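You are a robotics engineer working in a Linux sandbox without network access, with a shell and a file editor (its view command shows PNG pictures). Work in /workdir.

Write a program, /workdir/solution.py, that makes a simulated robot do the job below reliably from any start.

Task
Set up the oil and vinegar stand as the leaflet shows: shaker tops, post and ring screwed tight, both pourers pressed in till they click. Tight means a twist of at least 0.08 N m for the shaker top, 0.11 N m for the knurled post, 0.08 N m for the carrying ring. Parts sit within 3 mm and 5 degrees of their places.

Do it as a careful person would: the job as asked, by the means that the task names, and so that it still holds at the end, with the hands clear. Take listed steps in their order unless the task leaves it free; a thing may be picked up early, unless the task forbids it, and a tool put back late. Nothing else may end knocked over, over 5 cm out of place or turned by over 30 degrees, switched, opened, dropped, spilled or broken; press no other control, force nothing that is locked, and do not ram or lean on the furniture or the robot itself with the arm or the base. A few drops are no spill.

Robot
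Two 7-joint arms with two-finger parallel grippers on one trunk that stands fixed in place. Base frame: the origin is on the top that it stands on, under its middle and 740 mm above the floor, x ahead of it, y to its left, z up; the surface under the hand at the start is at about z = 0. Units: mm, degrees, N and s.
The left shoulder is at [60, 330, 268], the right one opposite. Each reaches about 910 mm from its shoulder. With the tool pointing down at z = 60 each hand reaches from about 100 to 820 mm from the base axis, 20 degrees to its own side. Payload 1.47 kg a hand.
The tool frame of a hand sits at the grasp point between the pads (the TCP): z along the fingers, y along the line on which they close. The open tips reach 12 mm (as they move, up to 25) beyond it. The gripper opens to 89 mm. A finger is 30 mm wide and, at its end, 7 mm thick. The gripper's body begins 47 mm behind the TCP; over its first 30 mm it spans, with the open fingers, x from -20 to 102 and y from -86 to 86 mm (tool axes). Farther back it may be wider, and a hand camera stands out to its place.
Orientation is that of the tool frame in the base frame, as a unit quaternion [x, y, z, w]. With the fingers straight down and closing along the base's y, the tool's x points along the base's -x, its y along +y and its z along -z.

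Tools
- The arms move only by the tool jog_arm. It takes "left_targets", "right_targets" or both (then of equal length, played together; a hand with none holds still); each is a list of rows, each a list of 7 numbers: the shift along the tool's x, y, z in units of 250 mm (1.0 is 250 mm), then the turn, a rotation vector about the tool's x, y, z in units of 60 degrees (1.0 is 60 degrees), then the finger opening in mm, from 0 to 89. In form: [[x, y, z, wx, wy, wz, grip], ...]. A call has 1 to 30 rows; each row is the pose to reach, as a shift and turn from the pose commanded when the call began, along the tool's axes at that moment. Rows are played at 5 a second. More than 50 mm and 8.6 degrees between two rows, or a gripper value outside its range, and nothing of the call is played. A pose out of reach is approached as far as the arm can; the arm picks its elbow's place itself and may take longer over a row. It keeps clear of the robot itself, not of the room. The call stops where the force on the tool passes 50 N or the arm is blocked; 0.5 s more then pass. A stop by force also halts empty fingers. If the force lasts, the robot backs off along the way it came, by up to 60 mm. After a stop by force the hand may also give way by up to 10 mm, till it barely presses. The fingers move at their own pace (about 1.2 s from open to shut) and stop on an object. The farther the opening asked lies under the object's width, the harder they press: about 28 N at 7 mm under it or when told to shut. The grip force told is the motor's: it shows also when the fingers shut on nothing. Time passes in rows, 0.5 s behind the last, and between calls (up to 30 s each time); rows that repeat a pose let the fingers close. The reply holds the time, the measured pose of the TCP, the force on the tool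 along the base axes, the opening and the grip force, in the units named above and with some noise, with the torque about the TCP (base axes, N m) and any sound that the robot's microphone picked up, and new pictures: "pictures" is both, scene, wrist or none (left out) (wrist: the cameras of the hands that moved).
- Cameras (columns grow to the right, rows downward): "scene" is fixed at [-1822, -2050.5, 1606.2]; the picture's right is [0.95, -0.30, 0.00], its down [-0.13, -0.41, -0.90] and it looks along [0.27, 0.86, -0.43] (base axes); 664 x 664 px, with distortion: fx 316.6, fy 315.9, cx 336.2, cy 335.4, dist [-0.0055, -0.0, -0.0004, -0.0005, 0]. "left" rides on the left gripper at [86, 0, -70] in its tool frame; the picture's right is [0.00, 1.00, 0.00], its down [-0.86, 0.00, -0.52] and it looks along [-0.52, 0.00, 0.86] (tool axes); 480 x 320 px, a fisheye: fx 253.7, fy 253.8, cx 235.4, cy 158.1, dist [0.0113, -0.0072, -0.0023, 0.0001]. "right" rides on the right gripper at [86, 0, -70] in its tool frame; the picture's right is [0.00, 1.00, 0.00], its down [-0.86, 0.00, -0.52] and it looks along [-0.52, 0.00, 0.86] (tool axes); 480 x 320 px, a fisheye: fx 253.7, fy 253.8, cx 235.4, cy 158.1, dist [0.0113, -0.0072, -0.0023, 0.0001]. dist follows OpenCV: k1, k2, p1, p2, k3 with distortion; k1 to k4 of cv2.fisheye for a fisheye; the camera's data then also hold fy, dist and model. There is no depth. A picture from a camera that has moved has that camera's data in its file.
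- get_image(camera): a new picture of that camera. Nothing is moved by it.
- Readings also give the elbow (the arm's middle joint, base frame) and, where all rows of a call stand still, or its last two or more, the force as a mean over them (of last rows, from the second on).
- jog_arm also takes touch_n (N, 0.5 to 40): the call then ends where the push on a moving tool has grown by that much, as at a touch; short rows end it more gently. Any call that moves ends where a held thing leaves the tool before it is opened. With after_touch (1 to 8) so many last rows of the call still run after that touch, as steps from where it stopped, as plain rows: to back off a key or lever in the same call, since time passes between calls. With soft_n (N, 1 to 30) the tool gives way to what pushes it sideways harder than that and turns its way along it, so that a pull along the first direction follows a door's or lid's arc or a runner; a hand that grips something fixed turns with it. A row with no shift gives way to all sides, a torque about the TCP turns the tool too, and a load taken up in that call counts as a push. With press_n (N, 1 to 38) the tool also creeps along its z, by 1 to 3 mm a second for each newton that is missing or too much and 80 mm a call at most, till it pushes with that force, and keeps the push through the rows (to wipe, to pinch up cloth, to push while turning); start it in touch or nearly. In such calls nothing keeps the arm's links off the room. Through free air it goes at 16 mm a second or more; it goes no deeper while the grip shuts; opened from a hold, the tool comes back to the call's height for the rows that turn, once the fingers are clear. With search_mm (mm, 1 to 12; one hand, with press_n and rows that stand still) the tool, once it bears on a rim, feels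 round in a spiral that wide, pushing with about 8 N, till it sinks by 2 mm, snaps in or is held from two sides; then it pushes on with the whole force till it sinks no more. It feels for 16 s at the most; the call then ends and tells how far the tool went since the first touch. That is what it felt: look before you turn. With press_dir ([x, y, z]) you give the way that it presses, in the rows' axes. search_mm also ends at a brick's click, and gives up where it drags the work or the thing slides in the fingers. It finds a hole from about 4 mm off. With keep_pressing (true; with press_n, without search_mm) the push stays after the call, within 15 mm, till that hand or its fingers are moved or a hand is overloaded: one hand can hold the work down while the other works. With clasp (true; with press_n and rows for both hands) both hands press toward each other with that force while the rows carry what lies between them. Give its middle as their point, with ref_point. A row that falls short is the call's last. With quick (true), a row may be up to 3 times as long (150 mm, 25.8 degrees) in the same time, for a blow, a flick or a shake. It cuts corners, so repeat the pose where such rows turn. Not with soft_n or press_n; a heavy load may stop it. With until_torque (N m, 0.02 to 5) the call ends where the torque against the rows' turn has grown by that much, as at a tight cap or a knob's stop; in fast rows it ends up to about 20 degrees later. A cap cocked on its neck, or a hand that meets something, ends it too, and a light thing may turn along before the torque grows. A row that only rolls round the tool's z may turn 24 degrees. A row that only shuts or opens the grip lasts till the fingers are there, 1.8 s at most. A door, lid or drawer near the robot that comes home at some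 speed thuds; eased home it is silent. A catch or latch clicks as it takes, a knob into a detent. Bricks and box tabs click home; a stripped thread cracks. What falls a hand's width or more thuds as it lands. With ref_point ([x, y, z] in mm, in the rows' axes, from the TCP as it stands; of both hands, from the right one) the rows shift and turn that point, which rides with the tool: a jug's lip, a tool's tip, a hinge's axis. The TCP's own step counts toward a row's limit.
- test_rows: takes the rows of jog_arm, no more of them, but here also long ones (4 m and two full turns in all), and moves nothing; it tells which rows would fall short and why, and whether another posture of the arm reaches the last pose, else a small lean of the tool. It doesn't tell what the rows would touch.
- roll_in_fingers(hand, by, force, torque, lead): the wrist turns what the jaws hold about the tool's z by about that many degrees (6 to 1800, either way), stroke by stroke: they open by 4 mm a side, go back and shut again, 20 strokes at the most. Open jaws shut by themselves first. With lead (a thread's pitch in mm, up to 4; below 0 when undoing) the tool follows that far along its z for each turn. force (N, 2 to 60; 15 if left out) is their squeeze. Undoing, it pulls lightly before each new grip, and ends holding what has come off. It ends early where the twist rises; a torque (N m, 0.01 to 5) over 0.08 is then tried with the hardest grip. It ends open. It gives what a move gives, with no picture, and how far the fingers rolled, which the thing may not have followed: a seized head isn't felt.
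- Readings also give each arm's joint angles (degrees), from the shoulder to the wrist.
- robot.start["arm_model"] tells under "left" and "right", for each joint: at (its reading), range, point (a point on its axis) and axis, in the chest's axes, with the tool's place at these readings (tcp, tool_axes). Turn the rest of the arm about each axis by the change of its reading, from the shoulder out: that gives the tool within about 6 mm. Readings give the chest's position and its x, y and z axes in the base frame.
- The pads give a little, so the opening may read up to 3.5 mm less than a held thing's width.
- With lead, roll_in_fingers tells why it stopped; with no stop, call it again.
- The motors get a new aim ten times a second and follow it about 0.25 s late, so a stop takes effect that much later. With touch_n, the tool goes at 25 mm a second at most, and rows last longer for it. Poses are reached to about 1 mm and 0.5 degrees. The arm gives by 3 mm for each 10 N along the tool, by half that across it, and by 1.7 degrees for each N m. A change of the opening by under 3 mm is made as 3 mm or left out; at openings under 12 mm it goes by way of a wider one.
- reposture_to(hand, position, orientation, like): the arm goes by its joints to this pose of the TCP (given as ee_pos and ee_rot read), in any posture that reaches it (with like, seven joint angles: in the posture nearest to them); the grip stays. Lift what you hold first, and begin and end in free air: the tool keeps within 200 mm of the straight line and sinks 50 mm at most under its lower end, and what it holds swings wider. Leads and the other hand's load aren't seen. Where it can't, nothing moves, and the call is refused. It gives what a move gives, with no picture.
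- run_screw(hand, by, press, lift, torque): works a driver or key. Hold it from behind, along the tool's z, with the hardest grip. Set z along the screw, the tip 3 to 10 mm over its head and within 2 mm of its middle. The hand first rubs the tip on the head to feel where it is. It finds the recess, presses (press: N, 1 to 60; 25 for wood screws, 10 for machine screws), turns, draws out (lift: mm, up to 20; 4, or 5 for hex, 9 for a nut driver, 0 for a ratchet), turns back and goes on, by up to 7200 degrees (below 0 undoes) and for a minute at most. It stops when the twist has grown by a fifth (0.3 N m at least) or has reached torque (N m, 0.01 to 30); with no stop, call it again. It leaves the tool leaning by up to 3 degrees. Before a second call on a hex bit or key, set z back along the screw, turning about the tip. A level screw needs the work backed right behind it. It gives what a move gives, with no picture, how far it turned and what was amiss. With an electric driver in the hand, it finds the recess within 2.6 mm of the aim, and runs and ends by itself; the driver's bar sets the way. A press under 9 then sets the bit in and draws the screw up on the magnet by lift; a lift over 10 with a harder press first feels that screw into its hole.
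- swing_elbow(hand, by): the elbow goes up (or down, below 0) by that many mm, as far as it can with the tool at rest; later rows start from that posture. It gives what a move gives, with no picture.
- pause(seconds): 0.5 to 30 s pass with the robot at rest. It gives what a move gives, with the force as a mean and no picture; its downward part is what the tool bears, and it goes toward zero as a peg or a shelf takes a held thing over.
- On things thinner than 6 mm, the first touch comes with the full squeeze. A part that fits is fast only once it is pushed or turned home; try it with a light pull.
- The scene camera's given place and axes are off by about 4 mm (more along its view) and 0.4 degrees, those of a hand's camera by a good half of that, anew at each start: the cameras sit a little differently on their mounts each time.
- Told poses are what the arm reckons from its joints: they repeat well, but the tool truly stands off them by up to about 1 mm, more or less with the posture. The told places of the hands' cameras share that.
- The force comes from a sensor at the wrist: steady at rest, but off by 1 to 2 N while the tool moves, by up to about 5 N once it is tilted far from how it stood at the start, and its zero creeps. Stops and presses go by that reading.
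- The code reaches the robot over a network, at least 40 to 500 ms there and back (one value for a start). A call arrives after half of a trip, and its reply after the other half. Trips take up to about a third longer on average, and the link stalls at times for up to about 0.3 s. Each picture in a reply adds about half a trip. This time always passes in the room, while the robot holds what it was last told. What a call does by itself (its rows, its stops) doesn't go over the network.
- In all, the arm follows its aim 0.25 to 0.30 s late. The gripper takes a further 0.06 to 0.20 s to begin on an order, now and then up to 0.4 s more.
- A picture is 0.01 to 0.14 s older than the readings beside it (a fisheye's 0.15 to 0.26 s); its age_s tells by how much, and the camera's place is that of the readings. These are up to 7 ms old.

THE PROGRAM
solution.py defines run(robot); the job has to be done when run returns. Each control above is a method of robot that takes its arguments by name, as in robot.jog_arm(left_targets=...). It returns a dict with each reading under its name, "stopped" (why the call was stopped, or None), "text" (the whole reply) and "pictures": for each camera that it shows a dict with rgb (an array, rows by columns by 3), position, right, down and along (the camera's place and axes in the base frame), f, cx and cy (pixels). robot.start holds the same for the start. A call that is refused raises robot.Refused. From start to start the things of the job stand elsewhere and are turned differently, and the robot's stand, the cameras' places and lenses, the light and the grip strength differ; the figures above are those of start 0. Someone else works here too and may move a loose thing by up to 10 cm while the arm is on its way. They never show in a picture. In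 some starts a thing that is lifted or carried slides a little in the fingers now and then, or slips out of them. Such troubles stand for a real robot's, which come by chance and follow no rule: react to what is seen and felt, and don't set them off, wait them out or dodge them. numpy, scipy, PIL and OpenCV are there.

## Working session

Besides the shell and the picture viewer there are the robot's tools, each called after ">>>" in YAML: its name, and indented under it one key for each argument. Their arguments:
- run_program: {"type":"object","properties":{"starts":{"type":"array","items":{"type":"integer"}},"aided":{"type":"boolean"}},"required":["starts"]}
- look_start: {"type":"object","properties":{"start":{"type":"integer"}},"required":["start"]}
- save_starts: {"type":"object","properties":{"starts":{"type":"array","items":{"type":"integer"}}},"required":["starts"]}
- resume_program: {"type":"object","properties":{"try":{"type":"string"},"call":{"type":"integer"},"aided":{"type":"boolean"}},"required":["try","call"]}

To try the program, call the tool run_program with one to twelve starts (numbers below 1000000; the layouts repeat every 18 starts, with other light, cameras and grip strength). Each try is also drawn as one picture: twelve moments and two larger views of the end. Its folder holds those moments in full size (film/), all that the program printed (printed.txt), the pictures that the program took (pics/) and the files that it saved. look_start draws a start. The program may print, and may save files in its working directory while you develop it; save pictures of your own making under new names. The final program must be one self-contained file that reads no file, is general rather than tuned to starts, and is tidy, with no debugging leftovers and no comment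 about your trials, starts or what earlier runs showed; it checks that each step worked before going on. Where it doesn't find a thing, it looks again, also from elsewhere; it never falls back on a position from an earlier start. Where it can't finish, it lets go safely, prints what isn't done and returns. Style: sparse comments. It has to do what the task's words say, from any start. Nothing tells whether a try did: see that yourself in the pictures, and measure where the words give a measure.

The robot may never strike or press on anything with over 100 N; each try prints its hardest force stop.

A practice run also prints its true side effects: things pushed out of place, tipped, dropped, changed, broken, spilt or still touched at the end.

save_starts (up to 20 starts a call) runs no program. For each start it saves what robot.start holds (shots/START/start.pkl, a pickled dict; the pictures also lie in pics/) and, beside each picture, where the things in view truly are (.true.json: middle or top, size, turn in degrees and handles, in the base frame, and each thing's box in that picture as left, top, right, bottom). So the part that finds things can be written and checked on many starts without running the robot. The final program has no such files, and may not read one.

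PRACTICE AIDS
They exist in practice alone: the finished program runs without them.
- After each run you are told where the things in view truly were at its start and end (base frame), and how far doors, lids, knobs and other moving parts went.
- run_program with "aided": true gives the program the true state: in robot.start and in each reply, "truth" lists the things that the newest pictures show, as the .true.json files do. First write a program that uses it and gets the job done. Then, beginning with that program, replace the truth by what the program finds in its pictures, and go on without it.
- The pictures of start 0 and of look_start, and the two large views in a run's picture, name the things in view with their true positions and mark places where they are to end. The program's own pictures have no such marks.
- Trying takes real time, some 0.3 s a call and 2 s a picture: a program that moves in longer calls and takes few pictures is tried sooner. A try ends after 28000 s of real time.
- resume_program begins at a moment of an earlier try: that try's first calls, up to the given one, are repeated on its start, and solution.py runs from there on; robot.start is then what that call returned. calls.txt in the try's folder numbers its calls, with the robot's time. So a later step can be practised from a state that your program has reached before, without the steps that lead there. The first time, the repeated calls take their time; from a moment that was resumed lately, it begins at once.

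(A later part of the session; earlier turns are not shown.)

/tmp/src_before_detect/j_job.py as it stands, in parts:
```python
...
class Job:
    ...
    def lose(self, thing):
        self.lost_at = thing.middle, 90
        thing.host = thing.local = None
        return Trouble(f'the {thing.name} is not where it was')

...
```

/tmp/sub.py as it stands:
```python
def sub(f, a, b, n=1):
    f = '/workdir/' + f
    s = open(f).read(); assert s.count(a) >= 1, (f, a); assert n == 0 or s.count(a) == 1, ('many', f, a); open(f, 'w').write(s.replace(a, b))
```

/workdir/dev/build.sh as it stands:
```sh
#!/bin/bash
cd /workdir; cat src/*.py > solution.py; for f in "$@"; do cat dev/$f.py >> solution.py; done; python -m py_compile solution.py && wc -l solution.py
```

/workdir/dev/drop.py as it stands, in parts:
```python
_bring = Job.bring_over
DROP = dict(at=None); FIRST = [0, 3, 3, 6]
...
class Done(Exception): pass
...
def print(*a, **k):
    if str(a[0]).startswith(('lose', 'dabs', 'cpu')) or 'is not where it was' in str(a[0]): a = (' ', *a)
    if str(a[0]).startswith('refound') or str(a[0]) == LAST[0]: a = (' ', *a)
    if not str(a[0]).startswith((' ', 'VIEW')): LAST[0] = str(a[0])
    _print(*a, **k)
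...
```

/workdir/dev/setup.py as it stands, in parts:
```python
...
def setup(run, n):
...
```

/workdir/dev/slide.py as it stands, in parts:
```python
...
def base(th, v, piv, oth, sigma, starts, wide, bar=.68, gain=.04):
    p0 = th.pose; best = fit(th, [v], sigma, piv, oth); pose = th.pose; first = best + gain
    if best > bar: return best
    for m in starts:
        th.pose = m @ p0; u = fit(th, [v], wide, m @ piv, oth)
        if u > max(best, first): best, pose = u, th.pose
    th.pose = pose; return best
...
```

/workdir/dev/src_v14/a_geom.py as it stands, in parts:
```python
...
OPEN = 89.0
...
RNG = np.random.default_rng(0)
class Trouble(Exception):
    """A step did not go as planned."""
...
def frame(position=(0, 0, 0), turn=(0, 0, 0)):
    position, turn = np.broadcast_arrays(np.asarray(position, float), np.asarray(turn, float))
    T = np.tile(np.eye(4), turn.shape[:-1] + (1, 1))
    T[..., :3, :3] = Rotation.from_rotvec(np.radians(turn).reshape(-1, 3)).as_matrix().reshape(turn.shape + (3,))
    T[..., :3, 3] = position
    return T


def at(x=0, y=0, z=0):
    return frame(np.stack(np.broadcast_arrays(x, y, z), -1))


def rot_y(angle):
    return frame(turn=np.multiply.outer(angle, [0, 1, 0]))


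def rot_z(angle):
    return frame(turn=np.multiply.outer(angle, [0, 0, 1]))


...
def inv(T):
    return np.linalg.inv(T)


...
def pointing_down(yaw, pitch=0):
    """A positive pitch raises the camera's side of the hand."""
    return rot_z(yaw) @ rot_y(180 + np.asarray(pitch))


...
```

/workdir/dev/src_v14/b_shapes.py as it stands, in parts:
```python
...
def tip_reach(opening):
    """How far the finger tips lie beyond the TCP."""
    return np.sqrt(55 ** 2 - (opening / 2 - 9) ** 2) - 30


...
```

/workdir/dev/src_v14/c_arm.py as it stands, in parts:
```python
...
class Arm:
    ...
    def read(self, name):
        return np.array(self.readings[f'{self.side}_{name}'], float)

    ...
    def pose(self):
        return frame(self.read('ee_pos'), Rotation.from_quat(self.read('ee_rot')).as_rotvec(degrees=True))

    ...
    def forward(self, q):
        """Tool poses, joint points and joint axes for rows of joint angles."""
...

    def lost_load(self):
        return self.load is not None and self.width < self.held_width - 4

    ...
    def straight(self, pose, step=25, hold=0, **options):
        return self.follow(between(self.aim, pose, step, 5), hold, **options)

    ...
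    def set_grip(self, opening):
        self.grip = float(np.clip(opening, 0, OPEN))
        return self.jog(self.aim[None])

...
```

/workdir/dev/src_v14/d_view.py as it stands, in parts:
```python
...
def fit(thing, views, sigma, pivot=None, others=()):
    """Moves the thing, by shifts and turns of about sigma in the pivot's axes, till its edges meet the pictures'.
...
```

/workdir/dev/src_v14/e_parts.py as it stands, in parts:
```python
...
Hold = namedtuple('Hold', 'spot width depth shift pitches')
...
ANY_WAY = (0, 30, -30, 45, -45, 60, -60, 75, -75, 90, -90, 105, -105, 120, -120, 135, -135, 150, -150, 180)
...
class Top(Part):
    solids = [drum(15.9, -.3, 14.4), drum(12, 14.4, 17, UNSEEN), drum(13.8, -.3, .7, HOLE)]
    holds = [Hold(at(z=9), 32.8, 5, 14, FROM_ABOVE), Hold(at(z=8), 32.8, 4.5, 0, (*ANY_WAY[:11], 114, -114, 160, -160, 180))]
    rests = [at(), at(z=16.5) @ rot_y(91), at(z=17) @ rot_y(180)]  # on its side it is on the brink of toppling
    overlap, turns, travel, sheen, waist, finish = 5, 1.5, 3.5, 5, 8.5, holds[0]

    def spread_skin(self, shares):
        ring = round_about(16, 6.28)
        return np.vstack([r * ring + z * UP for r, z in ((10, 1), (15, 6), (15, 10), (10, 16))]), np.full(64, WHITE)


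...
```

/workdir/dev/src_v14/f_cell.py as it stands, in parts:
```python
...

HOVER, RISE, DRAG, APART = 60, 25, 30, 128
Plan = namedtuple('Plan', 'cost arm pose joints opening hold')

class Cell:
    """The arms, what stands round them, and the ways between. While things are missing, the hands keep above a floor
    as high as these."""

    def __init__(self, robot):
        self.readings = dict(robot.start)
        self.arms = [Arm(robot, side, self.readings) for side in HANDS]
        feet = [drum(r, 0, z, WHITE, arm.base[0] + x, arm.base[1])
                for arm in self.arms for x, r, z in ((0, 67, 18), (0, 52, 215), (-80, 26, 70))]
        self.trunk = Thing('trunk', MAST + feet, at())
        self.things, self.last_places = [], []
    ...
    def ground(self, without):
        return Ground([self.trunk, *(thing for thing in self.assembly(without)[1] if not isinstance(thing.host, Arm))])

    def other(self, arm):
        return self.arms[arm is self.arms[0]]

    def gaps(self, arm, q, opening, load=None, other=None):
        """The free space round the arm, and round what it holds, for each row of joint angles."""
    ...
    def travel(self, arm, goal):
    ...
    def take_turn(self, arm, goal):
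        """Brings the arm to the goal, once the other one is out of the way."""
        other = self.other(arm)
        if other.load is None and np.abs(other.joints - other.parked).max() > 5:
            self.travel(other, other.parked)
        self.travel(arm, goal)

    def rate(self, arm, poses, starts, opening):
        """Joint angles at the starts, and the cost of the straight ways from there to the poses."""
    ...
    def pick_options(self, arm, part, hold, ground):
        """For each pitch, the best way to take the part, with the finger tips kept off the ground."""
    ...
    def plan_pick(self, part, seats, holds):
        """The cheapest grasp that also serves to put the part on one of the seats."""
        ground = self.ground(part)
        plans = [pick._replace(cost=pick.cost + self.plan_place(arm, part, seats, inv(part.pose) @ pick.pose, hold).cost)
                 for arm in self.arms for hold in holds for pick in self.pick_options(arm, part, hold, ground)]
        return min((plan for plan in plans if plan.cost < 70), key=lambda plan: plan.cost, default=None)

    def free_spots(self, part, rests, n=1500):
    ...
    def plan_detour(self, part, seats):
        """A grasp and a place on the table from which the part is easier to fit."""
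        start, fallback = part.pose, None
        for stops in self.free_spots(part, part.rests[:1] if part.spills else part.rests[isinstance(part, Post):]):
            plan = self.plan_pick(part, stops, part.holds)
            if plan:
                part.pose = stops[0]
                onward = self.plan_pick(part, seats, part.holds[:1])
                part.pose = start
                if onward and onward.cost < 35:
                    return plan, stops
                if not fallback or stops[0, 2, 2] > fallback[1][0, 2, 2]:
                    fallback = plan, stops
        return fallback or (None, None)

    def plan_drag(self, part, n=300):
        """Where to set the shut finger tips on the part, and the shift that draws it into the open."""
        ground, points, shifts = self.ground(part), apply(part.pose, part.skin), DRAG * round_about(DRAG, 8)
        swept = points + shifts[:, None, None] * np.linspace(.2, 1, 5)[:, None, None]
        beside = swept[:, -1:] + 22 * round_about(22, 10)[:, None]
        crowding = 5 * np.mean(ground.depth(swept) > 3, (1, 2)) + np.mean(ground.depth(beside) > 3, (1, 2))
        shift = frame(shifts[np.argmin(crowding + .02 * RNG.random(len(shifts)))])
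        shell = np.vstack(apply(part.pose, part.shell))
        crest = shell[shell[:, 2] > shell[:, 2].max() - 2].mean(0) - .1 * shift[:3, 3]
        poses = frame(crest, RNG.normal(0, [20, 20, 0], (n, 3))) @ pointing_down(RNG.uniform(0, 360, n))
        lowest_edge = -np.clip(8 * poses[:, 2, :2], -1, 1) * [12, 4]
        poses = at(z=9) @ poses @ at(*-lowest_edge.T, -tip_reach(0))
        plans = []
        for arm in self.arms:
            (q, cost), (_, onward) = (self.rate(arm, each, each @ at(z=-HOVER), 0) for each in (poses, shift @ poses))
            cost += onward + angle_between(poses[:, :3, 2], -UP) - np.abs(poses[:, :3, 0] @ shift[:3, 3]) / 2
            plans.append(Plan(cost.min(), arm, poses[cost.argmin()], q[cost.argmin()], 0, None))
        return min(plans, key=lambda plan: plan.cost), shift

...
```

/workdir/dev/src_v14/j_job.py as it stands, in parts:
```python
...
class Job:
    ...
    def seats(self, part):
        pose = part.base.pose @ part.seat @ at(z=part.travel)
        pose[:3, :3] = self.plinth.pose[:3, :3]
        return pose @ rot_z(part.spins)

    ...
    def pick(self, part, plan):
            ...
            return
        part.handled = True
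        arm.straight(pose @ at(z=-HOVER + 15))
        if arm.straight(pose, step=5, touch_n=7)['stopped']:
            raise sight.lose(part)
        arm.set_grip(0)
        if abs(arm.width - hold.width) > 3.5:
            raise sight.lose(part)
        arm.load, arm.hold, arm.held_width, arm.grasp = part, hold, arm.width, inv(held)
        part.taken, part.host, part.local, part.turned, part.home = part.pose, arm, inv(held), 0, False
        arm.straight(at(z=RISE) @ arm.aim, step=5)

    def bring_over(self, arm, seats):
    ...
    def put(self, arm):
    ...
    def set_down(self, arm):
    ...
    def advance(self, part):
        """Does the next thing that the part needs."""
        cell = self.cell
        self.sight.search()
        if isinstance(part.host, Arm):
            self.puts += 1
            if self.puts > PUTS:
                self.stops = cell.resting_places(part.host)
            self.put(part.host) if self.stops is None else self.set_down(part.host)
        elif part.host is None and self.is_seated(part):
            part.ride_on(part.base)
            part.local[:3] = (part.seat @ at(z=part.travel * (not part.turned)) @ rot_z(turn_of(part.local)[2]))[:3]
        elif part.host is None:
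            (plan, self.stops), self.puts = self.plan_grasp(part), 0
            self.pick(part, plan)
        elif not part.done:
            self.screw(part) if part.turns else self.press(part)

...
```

```bash
cd /workdir && python - <<'E'
exec(open('/tmp/sub.py').read())
sub('src/e_parts.py', "Hold(at(z=8), 32.8, 4.5, 0, (*ANY_WAY[:11], 114, -114, 160, -160, 180))]\n", "Hold(at(z=8), 32.8, 4.5, 0, ANY_WAY)]\n    by_rim = Hold(rot_y(180), 32.8, 6, 0, (0,))\n")
sub('src/e_parts.py', "  # on its side it is on the brink of toppling", "")
sub('src/f_cell.py', "HOVER, RISE, DRAG, APART = 60, 25, 30, 128", "HOVER, RISE, DRAG, APART, AWAY = 60, 25, 30, 128, 170")
sub('src/f_cell.py', '''    def plan_drag(self''', '''    def plan_meeting(self, giver, held, n=400):
        """Joint angles in which the giver holds its load out and the other arm faces it; which of the grasps that suits."""
        taker, choices = self.other(giver), RNG.integers(len(held), size=n)
        offers = frame(RNG.uniform([300, -100, 280], [500, 100, 450], (n, 3)), RNG.normal(0, 15, (n, 3)))
        offers = offers @ pointing_down(90 * np.sign(giver.base[1]), 90) @ rot_z(RNG.uniform(-90, 90, n))
        takes = offers @ giver.grasp @ held[choices]
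        offering, cost = self.rate(giver, offers @ at(z=-AWAY), offers, OPEN)
        facing, more = self.rate(taker, takes, takes @ at(z=-AWAY), OPEN)
        for i in np.argsort(cost + more)[:np.isfinite(cost + more).sum()]:
            if self.gaps(taker, facing[i, None], OPEN, other=offering[i])[0] > 0:
                return offering[i], facing[i], held[choices[i]]
        raise Trouble('no room for the hands to meet')

    def plan_drag(self''')
sub('src/f_cell.py', '''        """A grasp and a place on the table from which the part is easier to fit."""
        start, fallback = part.pose, None
''', '''        """A grasp, and a place on the table from which the part is easier to fit; none if it is to change hands."""
        start, fallback = part.pose, None
        if isinstance(part, Top):
            plans = [plan for arm in self.arms for plan in self.pick_options(arm, part, part.by_rim, self.ground(part))]
            if cheapest(plans):
                return cheapest(plans), None
''')
sub('src/f_cell.py', "        return min((plan for plan in plans if plan.cost < 70), key=lambda plan: plan.cost, default=None)\n", "        return cheapest(plans)\n")
sub('src/f_cell.py', '''

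class Cell:''', '''

def cheapest(plans):
    return min((plan for plan in plans if plan.cost < 70), key=lambda plan: plan.cost, default=None)


class Cell:''')
sub('src/j_job.py', '''        arm.load, arm.hold, arm.held_width, arm.grasp = part, hold, arm.width, inv(held)
        part.taken, part.host, part.local, part.turned, part.home = part.pose, arm, inv(held), 0, False
        arm.straight(at(z=RISE) @ arm.aim, step=5)
''', '''        part.taken, part.turned, part.home = part.pose, 0, False
        arm.take_on(part, hold, inv(held))
        arm.straight(at(z=RISE) @ arm.aim, step=5)

    def hand_over(self, giver):
        """Passes a shaker top that was taken by its rim to the other hand, which so gets it by the crown."""
        cell, top, taker = self.cell, giver.load, self.cell.other(giver)
        yaw = np.degrees(np.arctan2(giver.grasp[0, 1], giver.grasp[0, 0]))
        crosswise = at(z=8 + tip_reach(giver.width)) @ pointing_down([yaw - 90, yaw + 90])
        offering, facing, held = cell.plan_meeting(giver, crosswise)
        taker.set_grip(60)
        cell.take_turn(giver, offering)
        cell.travel(taker, facing)
        try:
            taker.straight(top.pose @ held @ at(z=-25))
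            if not taker.straight(top.pose @ held, step=4, touch_n=5)['stopped']:
                taker.set_grip(0)
            if abs(taker.width - giver.held_width) > 3.5:
                raise Trouble('the shaker top did not change hands')
            giver.load, self.puts = None, 0
            taker.take_on(top, top.holds[0], inv(held))
        finally:
            free = cell.other(top.host)
            free.set_grip(60)
            free.straight(free.aim @ at(z=-AWAY))
''')
sub('src/j_job.py', '''            self.put(part.host) if self.stops is None else self.set_down(part.host)
''', '''            if self.stops is not None:
                self.set_down(part.host)
            elif part.host.hold is Top.by_rim:
                self.hand_over(part.host)
            else:
                self.put(part.host)
''')
sub('src/c_arm.py', '''    def lost_load(self):''', '''    def take_on(self, part, hold, grasp):
        self.load, self.hold, self.held_width, self.grasp = part, hold, self.width, grasp
        part.host, part.local = self, grasp

    def lost_load(self):''')
sub('src/j_job.py', "            giver.load, self.puts = None, 0\n", "            giver.load, top.taken, self.puts = None, at(), 0\n")
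E
cat > dev/tops.py <<'E'


FIRST = [2]
_b2 = Job.bring_over
def bring_over2(self, arm, seats):
    if self.parts.index(arm.load) > 3: raise Done()
    if self.parts.index(arm.load) == 2 and self.stops is None and not getattr(arm.load, 'dropped', False):
        part = arm.load; r = _bring(self, arm, seats); part.dropped = True
        arm.straight(at(*DROP['rng'].normal(0, 20, 2), 25) @ arm.aim)
        self.sight.lose(part); arm.load = None; arm.set_grip(arm.width + 14)
        DROP['at'], DROP['part'] = NV[0], part; print('  DROP', part.name)
        raise Trouble('  dropped')
    return _b2(self, arm, seats)
Job.bring_over = bring_over2
E
cat > /tmp/t.py <<'E'
exec(open('/workdir/dev/setup.py').read())
for run, n in (('069_start13', 58), ('069_start6', 59), ('069_start12', 30), ('069_start16', 25), ('069_start15', 30)):
    job, v = setup(run, n); cell = job.cell
    top = [p for p in job.parts[2:4] if p.host is None][0]
    if top.pose is None or top.pose[2,2] > -.9: top.pose = at(300, -300) @ top.rests[2]
    for a in cell.arms: cell.readings[a.side + '_joint angles'] = a.parked
    t0 = time.time(); plan, stops = cell.plan_detour(top, job.seats(top)); print(run, top.middle, plan and (plan.cost, plan.arm.side, plan.hold is Top.by_rim), time.time() - t0)
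    for giver in cell.arms:
        giver.grasp = inv(plan.pose) @ top.pose
        yaw = np.degrees(np.arctan2(giver.grasp[0, 1], giver.grasp[0, 0]))
        crosswise = at(z=8 + tip_reach(32.8)) @ pointing_down([yaw - 90, yaw + 90]); t0 = time.time()
        try: a, b, held = cell.plan_meeting(giver, crosswise)
        except Trouble as e: print(e); continue
        A = giver.forward(a[None])[0][0]
        print('  ', giver.side, a.round(), b.round(), A[:3, 3].round(), A[:3, 2], (giver.grasp @ held)[:3].round(1).tolist(), '%.1f' % (time.time() - t0))
E
export OMP_NUM_THREADS=1; python /tmp/t.py
```

```text
069_start13 [ 292.11 -349.38    8.65] (np.float64(7.384170235479959), 'left', True) 0.15966486930847168
   left [ 32. -27.   0. 133.  53.  39. -83.] [ -8.  41.   0. 109.  86. 134. -65.] [425.  12. 417.] [ 0.29 -0.77 -0.57] [[0.0, -1.0, -0.0, 0.0], [-1.0, -0.0, 0.0, 0.0], [-0.0, -0.0, -1.0, 51.0]] 0.2
   right [  5.  21.   0. 103.  83. 114. -22.] [ -1. -59.   0. 161.  87.  61. -88.] [474. -35. 389.] [-0.48  0.87  0.14] [[0.0, -1.0, -0.0, 0.0], [-1.0, -0.0, 0.0, 0.0], [-0.0, -0.0, -1.0, 51.0]] 0.2
069_start6 [ 300.   -300.      8.65] (np.float64(6.035064457215936), 'left', True) 0.17758870124816895
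   left [ 44. -18.   0. 128.  73.  31. -20.] [-26.  29.   0. 115.  73. 134.  14.] [409. -82. 418.] [ 0.21 -0.88 -0.43] [[-0.0, -1.0, -0.0, 0.0], [-1.0, 0.0, 0.0, -0.0], [-0.0, 0.0, -1.0, 51.0]] 0.2
   right [  5.  -1.   0. 112.  71. 100. -72.] [-11. -42.   0. 172. 107.  91.   2.] [435. -55. 421.] [-0.35  0.91 -0.23] [[0.0, 1.0, -0.0, 0.0], [1.0, -0.0, -0.0, -0.0], [-0.0, -0.0, -1.0, 51.0]] 0.2
069_start12 [ 142.86 -166.28    8.65] (np.float64(16.25604266774431), 'left', True) 0.10564470291137695
   left [ 32. -16.   0. 130.  95.  44. -78.] [-23.  24.   0. 110.  75. 125. -12.] [448. -48. 405.] [ 0.21 -0.94 -0.25] [[0.0, -1.0, -0.0, -10.0], [-1.0, -0.0, 0.0, -0.0], [-0.0, 0.0, -1.0, 51.0]] 0.1
   right [  4.   5.   0. 120.  91. 101. -61.] [-15. -32.   0. 144.  83.  90.  41.] [467. -42. 411.] [-0.22  0.97  0.12] [[-0.0, 1.0, -0.0, -10.0], [1.0, 0.0, -0.0, -0.0], [-0.0, -0.0, -1.0, 51.0]] 0.1
069_start16 [ 300.   -300.      8.65] (np.float64(30.332524994174754), 'left', False) 0.7604367733001709
   left [ -1.  -6.   0. 117.  75.  93. -60.] [  82.   17.    0.  156. -124.  125.  -17.] [467.  94. 433.] [-0.13 -0.97 -0.21] [[0.0, -0.5, 0.9, -31.2], [-1.0, -0.0, -0.0, -0.0], [-0.0, -0.9, -0.5, 32.2]] 0.1
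   right [ 24.   4.   0.  93.  54.  76. -13.] [  93.  -15.    0.  171. -104.  114.    2.] [478.  56. 442.] [-0.17  0.78 -0.6 ] [[0.0, 0.5, 0.9, -31.2], [1.0, 0.0, -0.0, -0.0], [0.0, 0.9, -0.5, 32.2]] 0.2
069_start15 [ 300.   -300.      8.65] (np.float64(6.598448056200234), 'left', True) 0.1373748779296875
   left [  30.  -23.    0.  136.  101.   49. -124.] [-23.  11.   0. 114.  75. 123. -46.] [420. -30. 429.] [ 0.21 -0.97 -0.13] [[-0.0, -1.0, -0.0, 0.0], [-1.0, 0.0, 0.0, -0.0], [-0.0, 0.0, -1.0, 51.0]] 0.2
   right [  -3.    1.    0.  117.   85.  103. -107.] [ -4. -26.   0. 140.  90.  83. -11.] [476. -96. 439.] [-0.18  0.98  0.04] [[0.0, 1.0, -0.0, 0.0], [1.0, -0.0, -0.0, -0.0], [-0.0, -0.0, -1.0, 51.0]] 0.2
```

```bash
cd /workdir && dev/build.sh aid drop tops
```

```text
2042 solution.py
```

>>> run_program:
  starts: [6,12,13,16]
  aided: true

```text
start 6: the program ran to its end; ended at 447 s after 274 calls; force stops 0; side effects: ladoxydo post is still touched; picture: runs/070_start6/film.png
truly, at the start (base frame, mm): salt shaker middle [97.0, -135.0, 29.0], turned -69.0 degrees; pepper shaker middle [227.0, 134.0, 29.0], turned 38.0 degrees; oil bottle middle [145.0, 26.0, 58.0], turned 18.0 degrees; vinegar bottle middle [372.0, 33.0, 58.0], turned -17.0 degrees; shaker top middle [200.0, -208.0, 9.0], turned -53.0 degrees; shaker top middle [525.0, -121.0, 9.0], turned -27.0 degrees; knurled post middle [427.0, -236.0, 75.0], turned -44.0 degrees; carrying ring middle [371.0, -319.0, 7.0], turned 155.0 degrees; pourer middle [605.0, -236.0, 11.0], turned 30.0 degrees; pourer middle [670.0, -324.0, 11.0], turned 146.0 degrees; leaflet middle [497.0, 158.0, 133.0], turned -48.0 degrees; marble plinth middle [322.0, -103.0, 20.0], turned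 -45.0 degrees; fittings block middle [470.0, -278.0, 10.0], turned -44.0 degrees
truly, at the end (base frame, mm): salt shaker middle [264.0, -97.0, 49.0], turned -136.0 degrees; pepper shaker middle [327.0, -161.0, 49.0], turned 135.0 degrees; oil bottle middle [145.0, 26.0, 58.0], turned 18.0 degrees; vinegar bottle middle [372.0, 33.0, 58.0], turned -17.0 degrees; shaker top middle [264.0, -97.0, 77.0], turned 79.0 degrees; shaker top middle [327.0, -161.0, 77.0], turned 5.0 degrees; knurled post middle [426.0, -236.0, 100.0], turned -44.0 degrees; carrying ring middle [371.0, -319.0, 7.0], turned 155.0 degrees; pourer middle [605.0, -236.0, 11.0], turned 30.0 degrees; pourer middle [670.0, -324.0, 11.0], turned 146.0 degrees; fittings block middle [469.0, -278.0, 10.0], turned -44.0 degrees; marble plinth middle [321.0, -103.0, 20.0], turned -45.0 degrees; leaflet middle [497.0, 158.0, 133.0], turned -48.0 degrees
7 stopped (left hand): the held thing left the tool; the commanded pose is now the measured one
23 RECOVERED shaker top 6
33 RECOVERED shaker top 5

start 12: the program ran to its end; ended at 2216 s after 739 calls; force stops 0; side effects: none; picture: runs/070_start12/film.png
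truly, at the start (base frame, mm): salt shaker middle [267.0, -314.0, 29.0], turned -101.0 degrees; pepper shaker middle [196.0, 253.0, 29.0], turned 16.0 degrees; oil bottle middle [166.0, -34.0, 58.0], turned -40.0 degrees; vinegar bottle middle [207.0, 113.0, 58.0], turned -10.0 degrees; shaker top middle [696.0, -230.0, 9.0], turned -12.0 degrees; shaker top middle [348.0, -350.0, 9.0], turned -36.0 degrees; knurled post middle [478.0, -174.0, 75.0], turned -47.0 degrees; carrying ring middle [446.0, -424.0, 7.0], turned 39.0 degrees; pourer middle [428.0, -241.0, 11.0], turned -156.0 degrees; pourer middle [514.0, -83.0, 11.0], turned 105.0 degrees; leaflet middle [524.0, 125.0, 133.0], turned -47.0 degrees; marble plinth middle [322.0, -102.0, 20.0], turned -45.0 degrees; fittings block middle [519.0, -218.0, 10.0], turned -47.0 degrees
truly, at the end (base frame, mm): salt shaker middle [145.0, -194.0, 17.0], turned 52.0 degrees; pepper shaker middle [196.0, 253.0, 29.0], turned 16.0 degrees; oil bottle middle [166.0, -34.0, 58.0], turned -40.0 degrees; vinegar bottle middle [207.0, 113.0, 58.0], turned -10.0 degrees; shaker top middle [696.0, -230.0, 9.0], turned -12.0 degrees; shaker top middle [348.0, -350.0, 9.0], turned -36.0 degrees; knurled post middle [478.0, -174.0, 75.0], turned -47.0 degrees; carrying ring middle [446.0, -424.0, 7.0], turned 39.0 degrees; pourer middle [428.0, -241.0, 11.0], turned -156.0 degrees; pourer middle [514.0, -83.0, 11.0], turned 105.0 degrees; leaflet middle [524.0, 125.0, 133.0], turned -47.0 degrees
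8 stopped (left hand): the held thing left the tool; the commanded pose is now the measured one
10 no way to take hold of the salt shaker where it lay
18 stopped (left hand): the arm was blocked (hand on the other arm); the commanded pose is now the measured one
18 out of reach
18 stopped (left hand): the arm was blocked (hand on the other arm); the commanded pose is now the measured one
18 out of reach
20 no way to take hold of the salt shaker where it lay
80 Not done: salt shaker, pepper shaker, shaker top, shaker top, knurled post, carrying ring, oil bottle, vinegar bottle, pourer, pourer

start 13: the program ran to its end; ended at 447 s after 271 calls; force stops 0; side effects: ladoxydo post is still touched; picture: runs/070_start13/film.png
truly, at the start (base frame, mm): salt shaker middle [71.0, -115.0, 29.0], turned -7.0 degrees; pepper shaker middle [142.0, 210.0, 29.0], turned 162.0 degrees; oil bottle middle [262.0, 123.0, 58.0], turned 99.0 degrees; shaker top middle [250.0, -260.0, 9.0], turned 142.0 degrees; shaker top middle [442.0, -91.0, 9.0], turned 167.0 degrees; knurled post middle [368.0, -148.0, 75.0], turned -45.0 degrees; carrying ring middle [305.0, 17.0, 7.0], turned -70.0 degrees; pourer middle [497.0, -317.0, 11.0], turned -149.0 degrees; pourer middle [526.0, -223.0, 11.0], turned -51.0 degrees; leaflet middle [459.0, 169.0, 133.0], turned -48.0 degrees; water glass middle [859.0, -159.0, 45.0], turned -20.0 degrees; fittings block middle [410.0, -191.0, 10.0], turned -45.0 degrees; marble plinth middle [216.0, -67.0, 20.0], turned -45.0 degrees; ouzo bottle middle [1064.0, -364.0, 90.0], turned -95.0 degrees
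truly, at the end (base frame, mm): salt shaker middle [158.0, -61.0, 49.0], turned 45.0 degrees; pepper shaker middle [222.0, -124.0, 49.0], turned -134.0 degrees; oil bottle middle [262.0, 123.0, 58.0], turned 99.0 degrees; vinegar bottle middle [-20.0, 135.0, 58.0], turned 20.0 degrees; shaker top middle [222.0, -124.0, 77.0], turned 95.0 degrees; shaker top middle [158.0, -61.0, 77.0], turned -2.0 degrees; knurled post middle [368.0, -148.0, 100.0], turned -45.0 degrees; carrying ring middle [305.0, 17.0, 7.0], turned -70.0 degrees; pourer middle [497.0, -317.0, 11.0], turned -149.0 degrees; pourer middle [526.0, -223.0, 11.0], turned -51.0 degrees; fittings block middle [410.0, -191.0, 10.0], turned -45.0 degrees; marble plinth middle [216.0, -67.0, 20.0], turned -45.0 degrees; leaflet middle [459.0, 169.0, 133.0], turned -48.0 degrees
9 no free way for the right arm
17 BAD FIND shaker top 0.82 [187.6 -94.8  41.3] truth [188.0, -94.0, 29.0] 5.0 180 err [-0.4 -0.8 12.3]
20 RECOVERED shaker top 6
24 reposture_to was refused: it found no way there; nothing moved
30 RECOVERED shaker top 5

start 16: the program ran to its end; ended at 818 s after 411 calls; force stops 0; side effects: ladoxydo post is still touched; picture: runs/070_start16/film.png
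truly, at the start (base frame, mm): salt shaker middle [804.0, -127.0, 29.0], turned 159.0 degrees; pepper shaker middle [750.0, -2.0, 29.0], turned -121.0 degrees; oil bottle middle [574.0, 184.0, 58.0], turned 34.0 degrees; vinegar bottle middle [631.0, -97.0, 58.0], turned -83.0 degrees; shaker top middle [506.0, 138.0, 9.0], turned 175.0 degrees; shaker top middle [285.0, -181.0, 9.0], turned -38.0 degrees; knurled post middle [269.0, -56.0, 75.0], turned -179.0 degrees; carrying ring middle [529.0, -140.0, 7.0], turned 77.0 degrees; pourer middle [252.0, 78.0, 11.0], turned -40.0 degrees; pourer middle [443.0, -174.0, 11.0], turned -1.0 degrees; leaflet middle [559.0, -318.0, 133.0], turned 179.0 degrees; marble plinth middle [450.0, -5.0, 20.0], turned -180.0 degrees; fittings block middle [209.0, -57.0, 10.0], turned -179.0 degrees
truly, at the end (base frame, mm): salt shaker middle [495.0, 31.0, 49.0], turned 91.0 degrees; pepper shaker middle [405.0, 31.0, 49.0], turned 0.0 degrees; oil bottle middle [574.0, 184.0, 58.0], turned 34.0 degrees; vinegar bottle middle [631.0, -97.0, 58.0], turned -83.0 degrees; shaker top middle [495.0, 31.0, 77.0], turned -5.0 degrees; shaker top middle [405.0, 31.0, 77.0], turned -130.0 degrees; knurled post middle [269.0, -56.0, 100.0], turned -179.0 degrees; carrying ring middle [529.0, -140.0, 7.0], turned 77.0 degrees; pourer middle [252.0, 78.0, 11.0], turned -40.0 degrees; pourer middle [443.0, -174.0, 11.0], turned -1.0 degrees; fittings block middle [209.0, -56.0, 10.0], turned -179.0 degrees; marble plinth middle [450.0, -5.0, 20.0], turned 180.0 degrees; leaflet middle [559.0, -318.0, 133.0], turned 179.0 degrees
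17 BAD FIND shaker top 0.75 [536.6  44.7  38.9] truth [536.0, 46.0, 29.0] 159.0 0 err [ 0.6 -1.3  9.9]
20 RECOVERED shaker top 6
28 BAD FIND shaker top 0.74 [397.   31.6  73.4] truth [430.0, -7.0, 29.0] 66.0 180 err [-33.   38.6  44.4]
44 no way to take hold of the shaker top where it lay
46 BAD FIND shaker top 0.75 [405.   22.9  74.2] truth [430.0, -7.0, 29.0] 66.0 180 err [-25.   29.9  45.2]
54 no way to take hold of the shaker top where it lay
60 RECOVERED shaker top 35
```

```bash
cd /workdir && awk "/^VIEW 7 /,/^VIEW 22 /" runs/070_start12/log.txt | grep -v "cal \|  found" | sed -E 's/moved \[[^]]*\] \[[^]]*\]//; s/\.0\b//g; s/ +/ /g' | cut -c1-170 | head -130
```

```text
VIEW 7 look right cpu 15
 62 l jog1 [417.5 267.1 487. ] q [ 9 -14 1 88 0 106 0] w 59.9 F [0.6 0.3 0.6] Tz -0.01 
 64 r rep [ 501.2 -179.5 287.3] q [ 26 -2 -7 110 1 73 52] w 88.7 F [ 0. -0.1 0.2] Tz 0.00 
 67 r rep [ 462.8 -478.2 391.9] q [-24 -8 3 99 1 90 26] w 88.7 F [-0.1 0.1 0.2] Tz 0.01 
 70 r rep [ 242.6 -645. 486.9] q [-59 -14 0 88 0 106 0] w 88.7 F [-0.4 0.1 0.2] Tz 0.00 
 72 l rep [489.6 75.2 399.4] q [ 30 7 0 81 0 93 -10] w 59.9 F [ 0.4 -0.5 -0.4] Tz 0.00 
 74 l rep [ 438.4 -145.2 272.4] q [ 51 27 1 73 0 80 -18] w 59.9 F [0.3 0.1 0.2] Tz 0.00 
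 75 l rep [ 267.1 -311.4 112.9] q [ 71 48 2 66 -2 66 -27] w 59.9 F [ 0.1 -0.6 0.3] Tz 0.00 
VIEW 8 look left cpu 16
 fit shaker top 0.68 truth [348, -350, 9] -36 0 err [-0.4 0.2 -0.7]
 fit salt shaker 0.95 truth [267, -314, 29] -101 0 err [-0. -0.5 -0. ]
 80 l jog1 [ 267.1 -314.5 97.8] q [ 71 50 2 65 -2 65 -28] w 59.9 F [ 0.2 -0.5 0.1] Tz 0.01 
 83 l jog9 {'touch_n': 7} [ 267.2 -314.9 52.9] q [ 71 53 2 67 -2 60 -27] w 59.9 F [0.2 0. 0. ] Tz 0.00 
 85 l jog1 [ 267.2 -314.9 52.9] q [ 71 53 2 67 -2 60 -27] w 34 F [0.2 0.3 0.2] Tz 0.00 
 87 l jog5 [ 267.2 -314.3 78.1] q [ 71 51 2 66 -2 63 -27] w 34 F [ 0. 0.3 -0.6] Tz -0.01 
 89 l rep [ 271.9 -126.8 116.7] q [ 62 14 3 119 -1 46 -65] w 0 F [ 0.3 0.1 -0.1] Tz 0.00 stopped (left hand): the held thing left the tool; the commanded pose is no 
stopped (left hand): the held thing left the tool; the commanded pose is now the measured one
 lose salt shaker in back_off [ 271.4 -128.4 92.9] truth [267, -314, 29] -101 0 err [ 4.4 185.6 63.9]
 93 l jog1 [ 271.3 -128.2 116.4] q [ 62 14 4 119 -1 46 -65] w 12.1 F [-0.4 0.2 0.5] Tz 0.00 
 94 l jog2 [ 270.9 -127.4 156.8] q [ 62 10 4 116 -1 52 -65] w 12.1 F [ 0.2 -0.3 0.5] Tz -0.01 
 99 l jog1 [ 270.9 -127.7 156.6] q [ 62 11 4 116 -1 52 -65] w 88.7 F [ 0.3 -0.4 0.6] Tz 0.00 
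 100 l rep [ 269.2 -111.7 221.5] q [ 56 3 5 115 10 62 -90] w 88.7 F [0.5 0.1 0.1] Tz -0.01 
VIEW 9 look left cpu 17
 105 l rep [ 187.4 -109.2 307.5] q [ 60 -3 10 106 6 78 -114] w 88.7 F [ 0. -0.3 0.3] Tz -0.01 
VIEW 10 look left cpu 18
 refound salt shaker 2 0.91 [ 246. -227.6 17. ] 90 truth [246, -227, 17] 45 90 err [ 0. -0.6 0. ]
 132 l jog1 [ 187.8 -109.3 307.5] q [ 60 -2 10 106 6 78 -114] w 0 F [ 0.1 -0.1 0.4] Tz -0.01 
 133 l rep [ 254.9 -215.5 127.6] q [ 71 22 -2 108 3 43 -124] w 0 F [-0.1 0.6 0.7] Tz 0.00 
 138 l jog15 {'touch_n': 4} [ 255.7 -224.2 68.2] q [ 71 29 0 108 3 35 -124] w 0 F [0. 0.2 0.1] Tz 0.00 
 140 l jog4 {'touch_n': 4} [ 256.7 -225.2 58.9] q [ 70 30 0 108 3 34 -124] w 0 F [-0.1 0. 0.9] Tz 0.01 row 4 (left hand): the force on the tool changed by as much as was 
 144 l jog15 [ 228.3 -228.6 58.9] q [ 73 29 0 109 2 33 -120] w 0 F [2.5 0.8 5.7] Tz -0.01 
 146 l jog6 [ 224.4 -220.4 116.4] q [ 72 22 1 110 1 40 -120] w 0 F [0.1 0. 0.5] Tz -0.01 
 lose salt shaker in plan_grasp [ 246. -227.6 17. ] truth [246, -227, 17] 45 90 err [ 0. -0.6 0. ]
no way to take hold of the salt shaker where it lay
 149 l jog1 [ 224.7 -220.5 116.1] q [ 72 22 1 110 1 40 -120] w 12.1 F [0.3 0.4 0.2] Tz -0.01 
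 151 l jog2 [ 223.4 -214.6 155.7] q [ 71 18 2 109 1 45 -119] w 12.1 F [-0.5 0.2 0.1] Tz 0.00 
 155 l jog1 [ 223.4 -214.9 155.4] q [ 71 18 2 109 1 45 -119] w 88.7 F [-0.4 0.2 0.3] Tz 0.00 
 157 l rep [ 264.3 -137.5 241.1] q [ 66 4 1 111 -3 61 -133] w 88.7 F [0.4 0.2 0.5] Tz -0.01 
 159 l rep [ 188.3 -104. 294.5] q [ 69 -8 6 116 -3 68 -133] w 88.7 F [-0.1 0.4 0.2] Tz -0.01 
VIEW 11 look left cpu 40
 163 l rep [144. -83.9 255.6] q [ 78 -12 2 126 -3 63 -142] w 88.7 F [0. 0.5 0.4] Tz 0.01 
VIEW 12 look left cpu 41
 refound salt shaker 2 0.73 [ 218.5 -231.4 17. ] 90 truth [220, -231, 17] 53 90 err [-1.5 -0.4 0. ]
 189 l jog1 [144.8 -83.4 255.5] q [ 78 -13 2 127 -3 63 -142] w 0 F [0. 0.2 0.5] Tz 0.01 
 193 l rep [ 324.3 -169.7 227.2] q [ 64 17 0 95 -4 66 -29] w 0 F [0.1 0. 0.6] Tz 0.00 
 194 l rep [ 223.7 -225.7 127.4] q [ 71 27 2 98 5 56 -22] w 0 F [-0.1 -0.3 -0.1] Tz 0.01 
 198 l jog15 {'touch_n': 4} [ 219.2 -226.6 67.8] q [ 71 32 2 101 5 48 -22] w 0 F [-0.3 -0.7 0.5] Tz -0.01 
 200 l jog4 {'touch_n': 4} [ 219.8 -227. 58.6] q [ 70 33 2 101 4 47 -22] w 0 F [-0.4 -0.4 1.5] Tz 0.00 row 4 (left hand): the force on the tool changed by as much as was 
 204 l jog15 [ 239.8 -249. 58.3] q [ 69 38 2 93 4 50 -23] w 0 F [-1.6 1.1 5.1] Tz 0.02 
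 207 l jog7 [ 244.4 -247.2 116.9] q [ 68 33 3 91 4 57 -22] w 0 F [0. 0. 0.3] Tz -0.01 
 lose salt shaker in plan_grasp [ 218.5 -231.4 17. ] truth [220, -231, 17] 53 90 err [-1.5 -0.4 0. ]
 no way to take hold of the salt shaker where it lay
 210 l jog1 [ 244.4 -247.2 116.9] q [ 68 33 3 91 4 57 -22] w 12.1 F [0.1 0.1 0.5] Tz 0.00 
 212 l jog2 [ 247.7 -245.7 155.7] q [ 68 30 3 88 3 62 -22] w 12.1 F [0. 0.3 0.1] Tz 0.01 
 216 l jog1 [ 247.9 -246.3 156.5] q [ 68 30 3 88 4 62 -22] w 88.7 F [-0.2 -0.4 1.1] Tz 0.00 
 219 l rep [ 374.9 -236. 278.7] q [ 59 27 1 75 2 69 -15] w 88.7 F [ 0.2 -0.1 0.6] Tz 0.00 
VIEW 13 look left cpu 63
 223 l rep [ 392.4 -127.5 226.8] q [54 20 0 90 0 72 -4] w 88.7 F [0.1 0. 1.2] Tz 0.01 
VIEW 14 look left cpu 64
 refound salt shaker 2 0.89 [ 240.3 -254.2 17. ] 90 truth [240, -253, 17] 53 90 err [ 0.3 -1.2 -0. ]
 248 l jog1 [ 393. -128.3 228. ] q [54 21 0 90 0 72 -4] w 0 F [-0.1 0.3 1.1] Tz 0.01 
 250 l rep [ 242. -244.8 127.7] q [72 31 -1 92 6 57 46] w 0 F [-0.5 0.1 0.1] Tz 0.00 
 254 l jog15 {'touch_n': 4} [ 237.4 -246.6 67.6] q [72 36 0 94 7 50 46] w 0 F [-0.3 0.1 0.8] Tz 0.01 
 256 l jog4 {'touch_n': 4} [ 237.6 -246.8 59. ] q [71 37 0 94 7 49 46] w 0 F [-0.1 0.1 0.9] Tz 0.01 row 4 (left hand): the force on the tool changed by as much as was ask
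 260 l jog15 [ 257.4 -268.5 59.4] q [70 42 0 86 6 53 45] w 0 F [-1.2 1.1 5.1] Tz 0.00 
 263 l jog7 [ 262.8 -266.9 117.1] q [70 37 0 83 6 60 45] w 0 F [ 0. -0.4 0.4] Tz -0.01 
 lose salt shaker in plan_grasp [ 240.3 -254.2 17. ] truth [240, -253, 17] 53 90 err [ 0.3 -1.2 -0. ]
 no way to take hold of the salt shaker where it lay
 266 l jog1 [ 262.5 -266.7 117.3] q [70 37 0 83 6 60 45] w 12.1 F [0. 0. 0.6] Tz 0.00 
 268 l jog2 [ 265.3 -264.7 157.2] q [69 35 0 81 6 65 46] w 12.1 F [-0.2 -0.4 0.7] Tz 0.00 
 272 l jog1 [ 265.3 -264.8 157.1] q [69 35 0 81 6 65 45] w 88.7 F [ 0. -0.5 0.8] Tz -0.01 
 274 l rep [ 295. -258.4 288.2] q [70 32 0 64 -4 82 64] w 88.7 F [0.2 0. 0.5] Tz 0.00 
VIEW 15 look left cpu 84
 278 l rep [ 348.9 -197.4 246. ] q [55 21 0 89 20 66 97] w 88.7 F [-0.6 -0.5 0.5] Tz 0.00 
VIEW 16 look left cpu 84
 refound salt shaker 2 0.76 [ 255.4 -271.9 17. ] 90 truth [255, -272, 17] 53 90 err [0.4 0.1 0. ]
 301 l jog1 [ 349.6 -197.2 244.9] q [55 21 0 89 20 66 96] w 0 F [-0.3 -0.4 0.9] Tz 0.01 
 303 l rep [ 264.1 -271.3 128.1] q [68 48 1 61 4 81 46] w 0 F [ 0.1 -0.2 0.8] Tz 0.00 
 307 l jog15 {'touch_n': 4} [ 255.1 -263. 69.1] q [69 49 2 70 5 71 46] w 0 F [ 0. -0.1 0.7] Tz 0.00 
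 309 l jog4 {'touch_n': 4} [ 255. -263. 60.3] q [69 49 2 71 5 70 46] w 0 F [ 0. -0.7 1. ] Tz -0.02 row 4 (left hand): the force on the tool changed by as much as was aske
 313 l jog15 [ 228.8 -275.2 60.5] q [71 50 2 70 4 70 48] w 0 F [1.9 0.1 3.9] Tz 0.02 
 315 l jog6 [ 236.7 -282.4 116.3] q [70 49 2 62 4 79 49] w 0 F [0.5 0. 0.3] Tz 0.02 
 lose salt shaker in plan_grasp [ 255.4 -271.9 17. ] truth [255, -272, 17] 53 90 err [0.4 0.1 0. ]
 no way to take hold of the salt shaker where it lay
 319 l jog1 [ 236.6 -282.5 116.4] q [70 49 2 62 4 79 49] w 12.1 F [0.3 0. 0.7] Tz 0.01 
 320 l jog2 [ 242.8 -287.2 155.2] q [70 50 3 53 4 86 49] w 12.1 F [-0.2 -0.3 0.7] Tz -0.01 
 325 l jog1 [ 242.7 -287.4 155.6] q [70 50 3 53 4 86 49] w 88.4 F [ 0.1 -0.4 1.2] Tz 0.00 
 327 l rep [ 286.5 -242.5 242.8] q [70 29 -2 75 1 76 58] w 88.4 F [0.3 0. 0.4] Tz 0.00 
VIEW 17 look left cpu 102
 332 l rep [ 327.7 -120.7 238.7] q [ 52 8 1 108 19 63 90] w 88.4 F [ 0.1 -0.2 0.7] Tz -0.02 
VIEW 18 look left cpu 103
 refound salt shaker 2 0.87 [ 229.7 -284. 17. ] 90 truth [229, -284, 17] 52 90 err [0.7 0. 0. ]
 353 l jog1 [ 327.9 -120.7 238.5] q [ 52 8 1 107 19 63 90] w 0 F [0.3 0.3 1. ] Tz 0.01 
 355 l rep [ 240.8 -279.8 127.9] q [ 69 37 2 82 12 60 138] w 0 F [0.5 0.5 0.8] Tz 0.02 
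 359 l jog15 {'touch_n': 4} [ 230. -284.6 69.4] q [ 70 42 2 85 12 53 138] w 0 F [0. 0.2 0.6] Tz 0.01 
 361 l jog4 {'touch_n': 4} [ 230.7 -285. 59.9] q [ 70 43 2 85 12 52 138] w 0 F [ 0. -0.1 1.5] Tz 0.01 row 4 (left hand): the force on the tool changed by as much as was a
 365 l jog16 [ 228.7 -314.7 59.9] q [ 71 48 2 74 12 56 140] w 0 F [0.8 2.3 5.2] Tz 0.01 
 367 l jog7 [ 239.5 -309.2 118.1] q [ 70 44 2 73 11 62 140] w 0 F [ 0.1 -0.2 1.5] Tz 0.00 
 lose salt shaker in plan_grasp [ 229.7 -284. 17. ] truth [229, -284, 17] 52 90 err [0.7 0. 0. ]
 no way to take hold of the salt shaker where it lay
 371 l jog1 [ 239.1 -309.2 117.7] q [ 70 44 2 73 11 62 140] w 12.1 F [ 0.4 -0.1 1.2] Tz 0.00 
 372 l jog2 [ 246.1 -305.9 155.5] q [ 69 42 1 70 11 68 140] w 12.1 F [-0.1 0.2 0.5] Tz 0.01 
 377 l jog1 [ 245.9 -306. 156.2] q [ 69 42 1 70 11 68 140] w 88.7 F [0.3 0.3 1. ] Tz 0.00 
 378 l rep [ 245.9 -306. 156.2] q [ 69 42 1 70 11 68 140] w 88.7 F [0.2 0.3 1. ] Tz 0.01 stopped (left hand): the arm was blocked (hand on the other arm); the comma {'sto
stopped (left hand): the arm was blocked (hand on the other arm); the commanded pose is now the measured one
 381 l jog2 [ 245.9 -306. 156.2] q [ 69 42 1 70 11 68 140] w 88.7 F [0.1 0.1 1.1] Tz 0.00 {'left hand out of reach, approached as far as the arm can': 'row 1 (row 1: the 
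out of reach
 385 l rep [ 245.8 -306. 155.9] q [ 69 42 1 70 11 68 140] w 88.7 F [0.3 0.4 1. ] Tz 0.01 stopped (left hand): the arm was blocked (hand on the other arm); the comma {'sto
stopped (left hand): the arm was blocked (hand on the other arm); the commanded pose is now the measured one
 388 l jog2 [ 246.5 -305.8 157.2] q [ 69 42 1 70 11 68 140] w 88.7 F [ 0.6 -0.1 0.4] Tz 0.01 {'left hand out of reach, approached as far as the arm can': 'row 1 (row 1: t
out of reach
 393 l rep [ 366.7 -189.3 298.1] q [ 58 18 0 84 5 70 149] w 88.7 F [0.1 0. 1.3] Tz 0.00 {'stops so far': 2}
VIEW 19 look left cpu 120
 398 l rep [ 312.5 -161. 288.5] q [ 62 12 1 93 1 72 157] w 88.7 F [-0.2 0. 1.1] Tz 0.01 {'stops so far': 2}
VIEW 20 look left cpu 120
 refound salt shaker 2 0.91 [ 226.6 -313.6 17. ] 90 truth [227, -314, 17] 52 90 err [-0.4 0.4 0. ]
 420 l jog1 [ 312.4 -161.1 288.2] q [ 62 12 1 93 1 72 157] w 0 F [0. 0. 0.9] Tz 0.01 {'stops so far': 2}
 422 l rep [ 234.5 -313.6 126.4] q [ 73 53 0 53 6 80 138] w 0 F [ 0. -0.4 0.7] Tz 0.00 {'stops so far': 2}
 427 l jog15 {'touch_n': 4} [ 227.3 -309.7 67.3] q [ 69 54 7 62 1 70 141] w 0 F [ 0.4 -0.4 1.3] Tz 0.00 {'stops so far': 2}
 429 l jog4 {'touch_n': 4} [ 227.4 -310.1 58.3] q [ 69 55 7 62 1 69 141] w 0 F [ 0. -0.1 1.9] Tz 0.00 row 4 (left hand): the force on the tool changed by as much as was a
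 433 l jog15 [ 255.4 -302.8 58.2] q [ 67 55 7 61 1 70 138] w 0 F [-1.1 0.1 4.1] Tz -0.01 {'stops so far': 2}
 435 l jog7 [ 264.6 -305.3 114.7] q [ 67 54 6 54 1 78 138] w 0 F [ 0.5 -0.5 1.3] Tz 0.01 {'stops so far': 2}
 lose salt shaker in plan_grasp [ 226.6 -313.6 17. ] truth [227, -314, 17] 52 90 err [-0.4 0.4 0. ]
no way to take hold of the salt shaker where it lay
 439 l jog1 [ 264.7 -305.4 115.9] q [ 67 54 6 53 1 79 138] w 12.1 F [ 0.3 -0.2 1.1] Tz 0.01 {'stops so far': 2}
 440 l jog2 [ 269.8 -307.9 155.1] q [ 67 56 6 44 1 86 138] w 12.1 F [ 0.1 -0.5 0.8] Tz 0.00 {'stops so far': 2}
 445 l jog1 [ 269.7 -307.9 155. ] q [ 67 56 6 44 1 86 138] w 88.7 F [ 0.1 -0.2 0.9] Tz 0.00 {'stops so far': 2}
 447 l rep [ 350. -294.4 265. ] q [ 63 49 0 40 5 88 123] w 88.4 F [0.2 0.2 1. ] Tz 0.00 {'stops so far': 2}
VIEW 21 look left cpu 138
 451 l rep [ 434.2 -247.2 181. ] q [50 44 1 64 21 69 96] w 88.7 F [ 0.2 -0.2 0.9] Tz -0.01 {'stops so far': 2}
```

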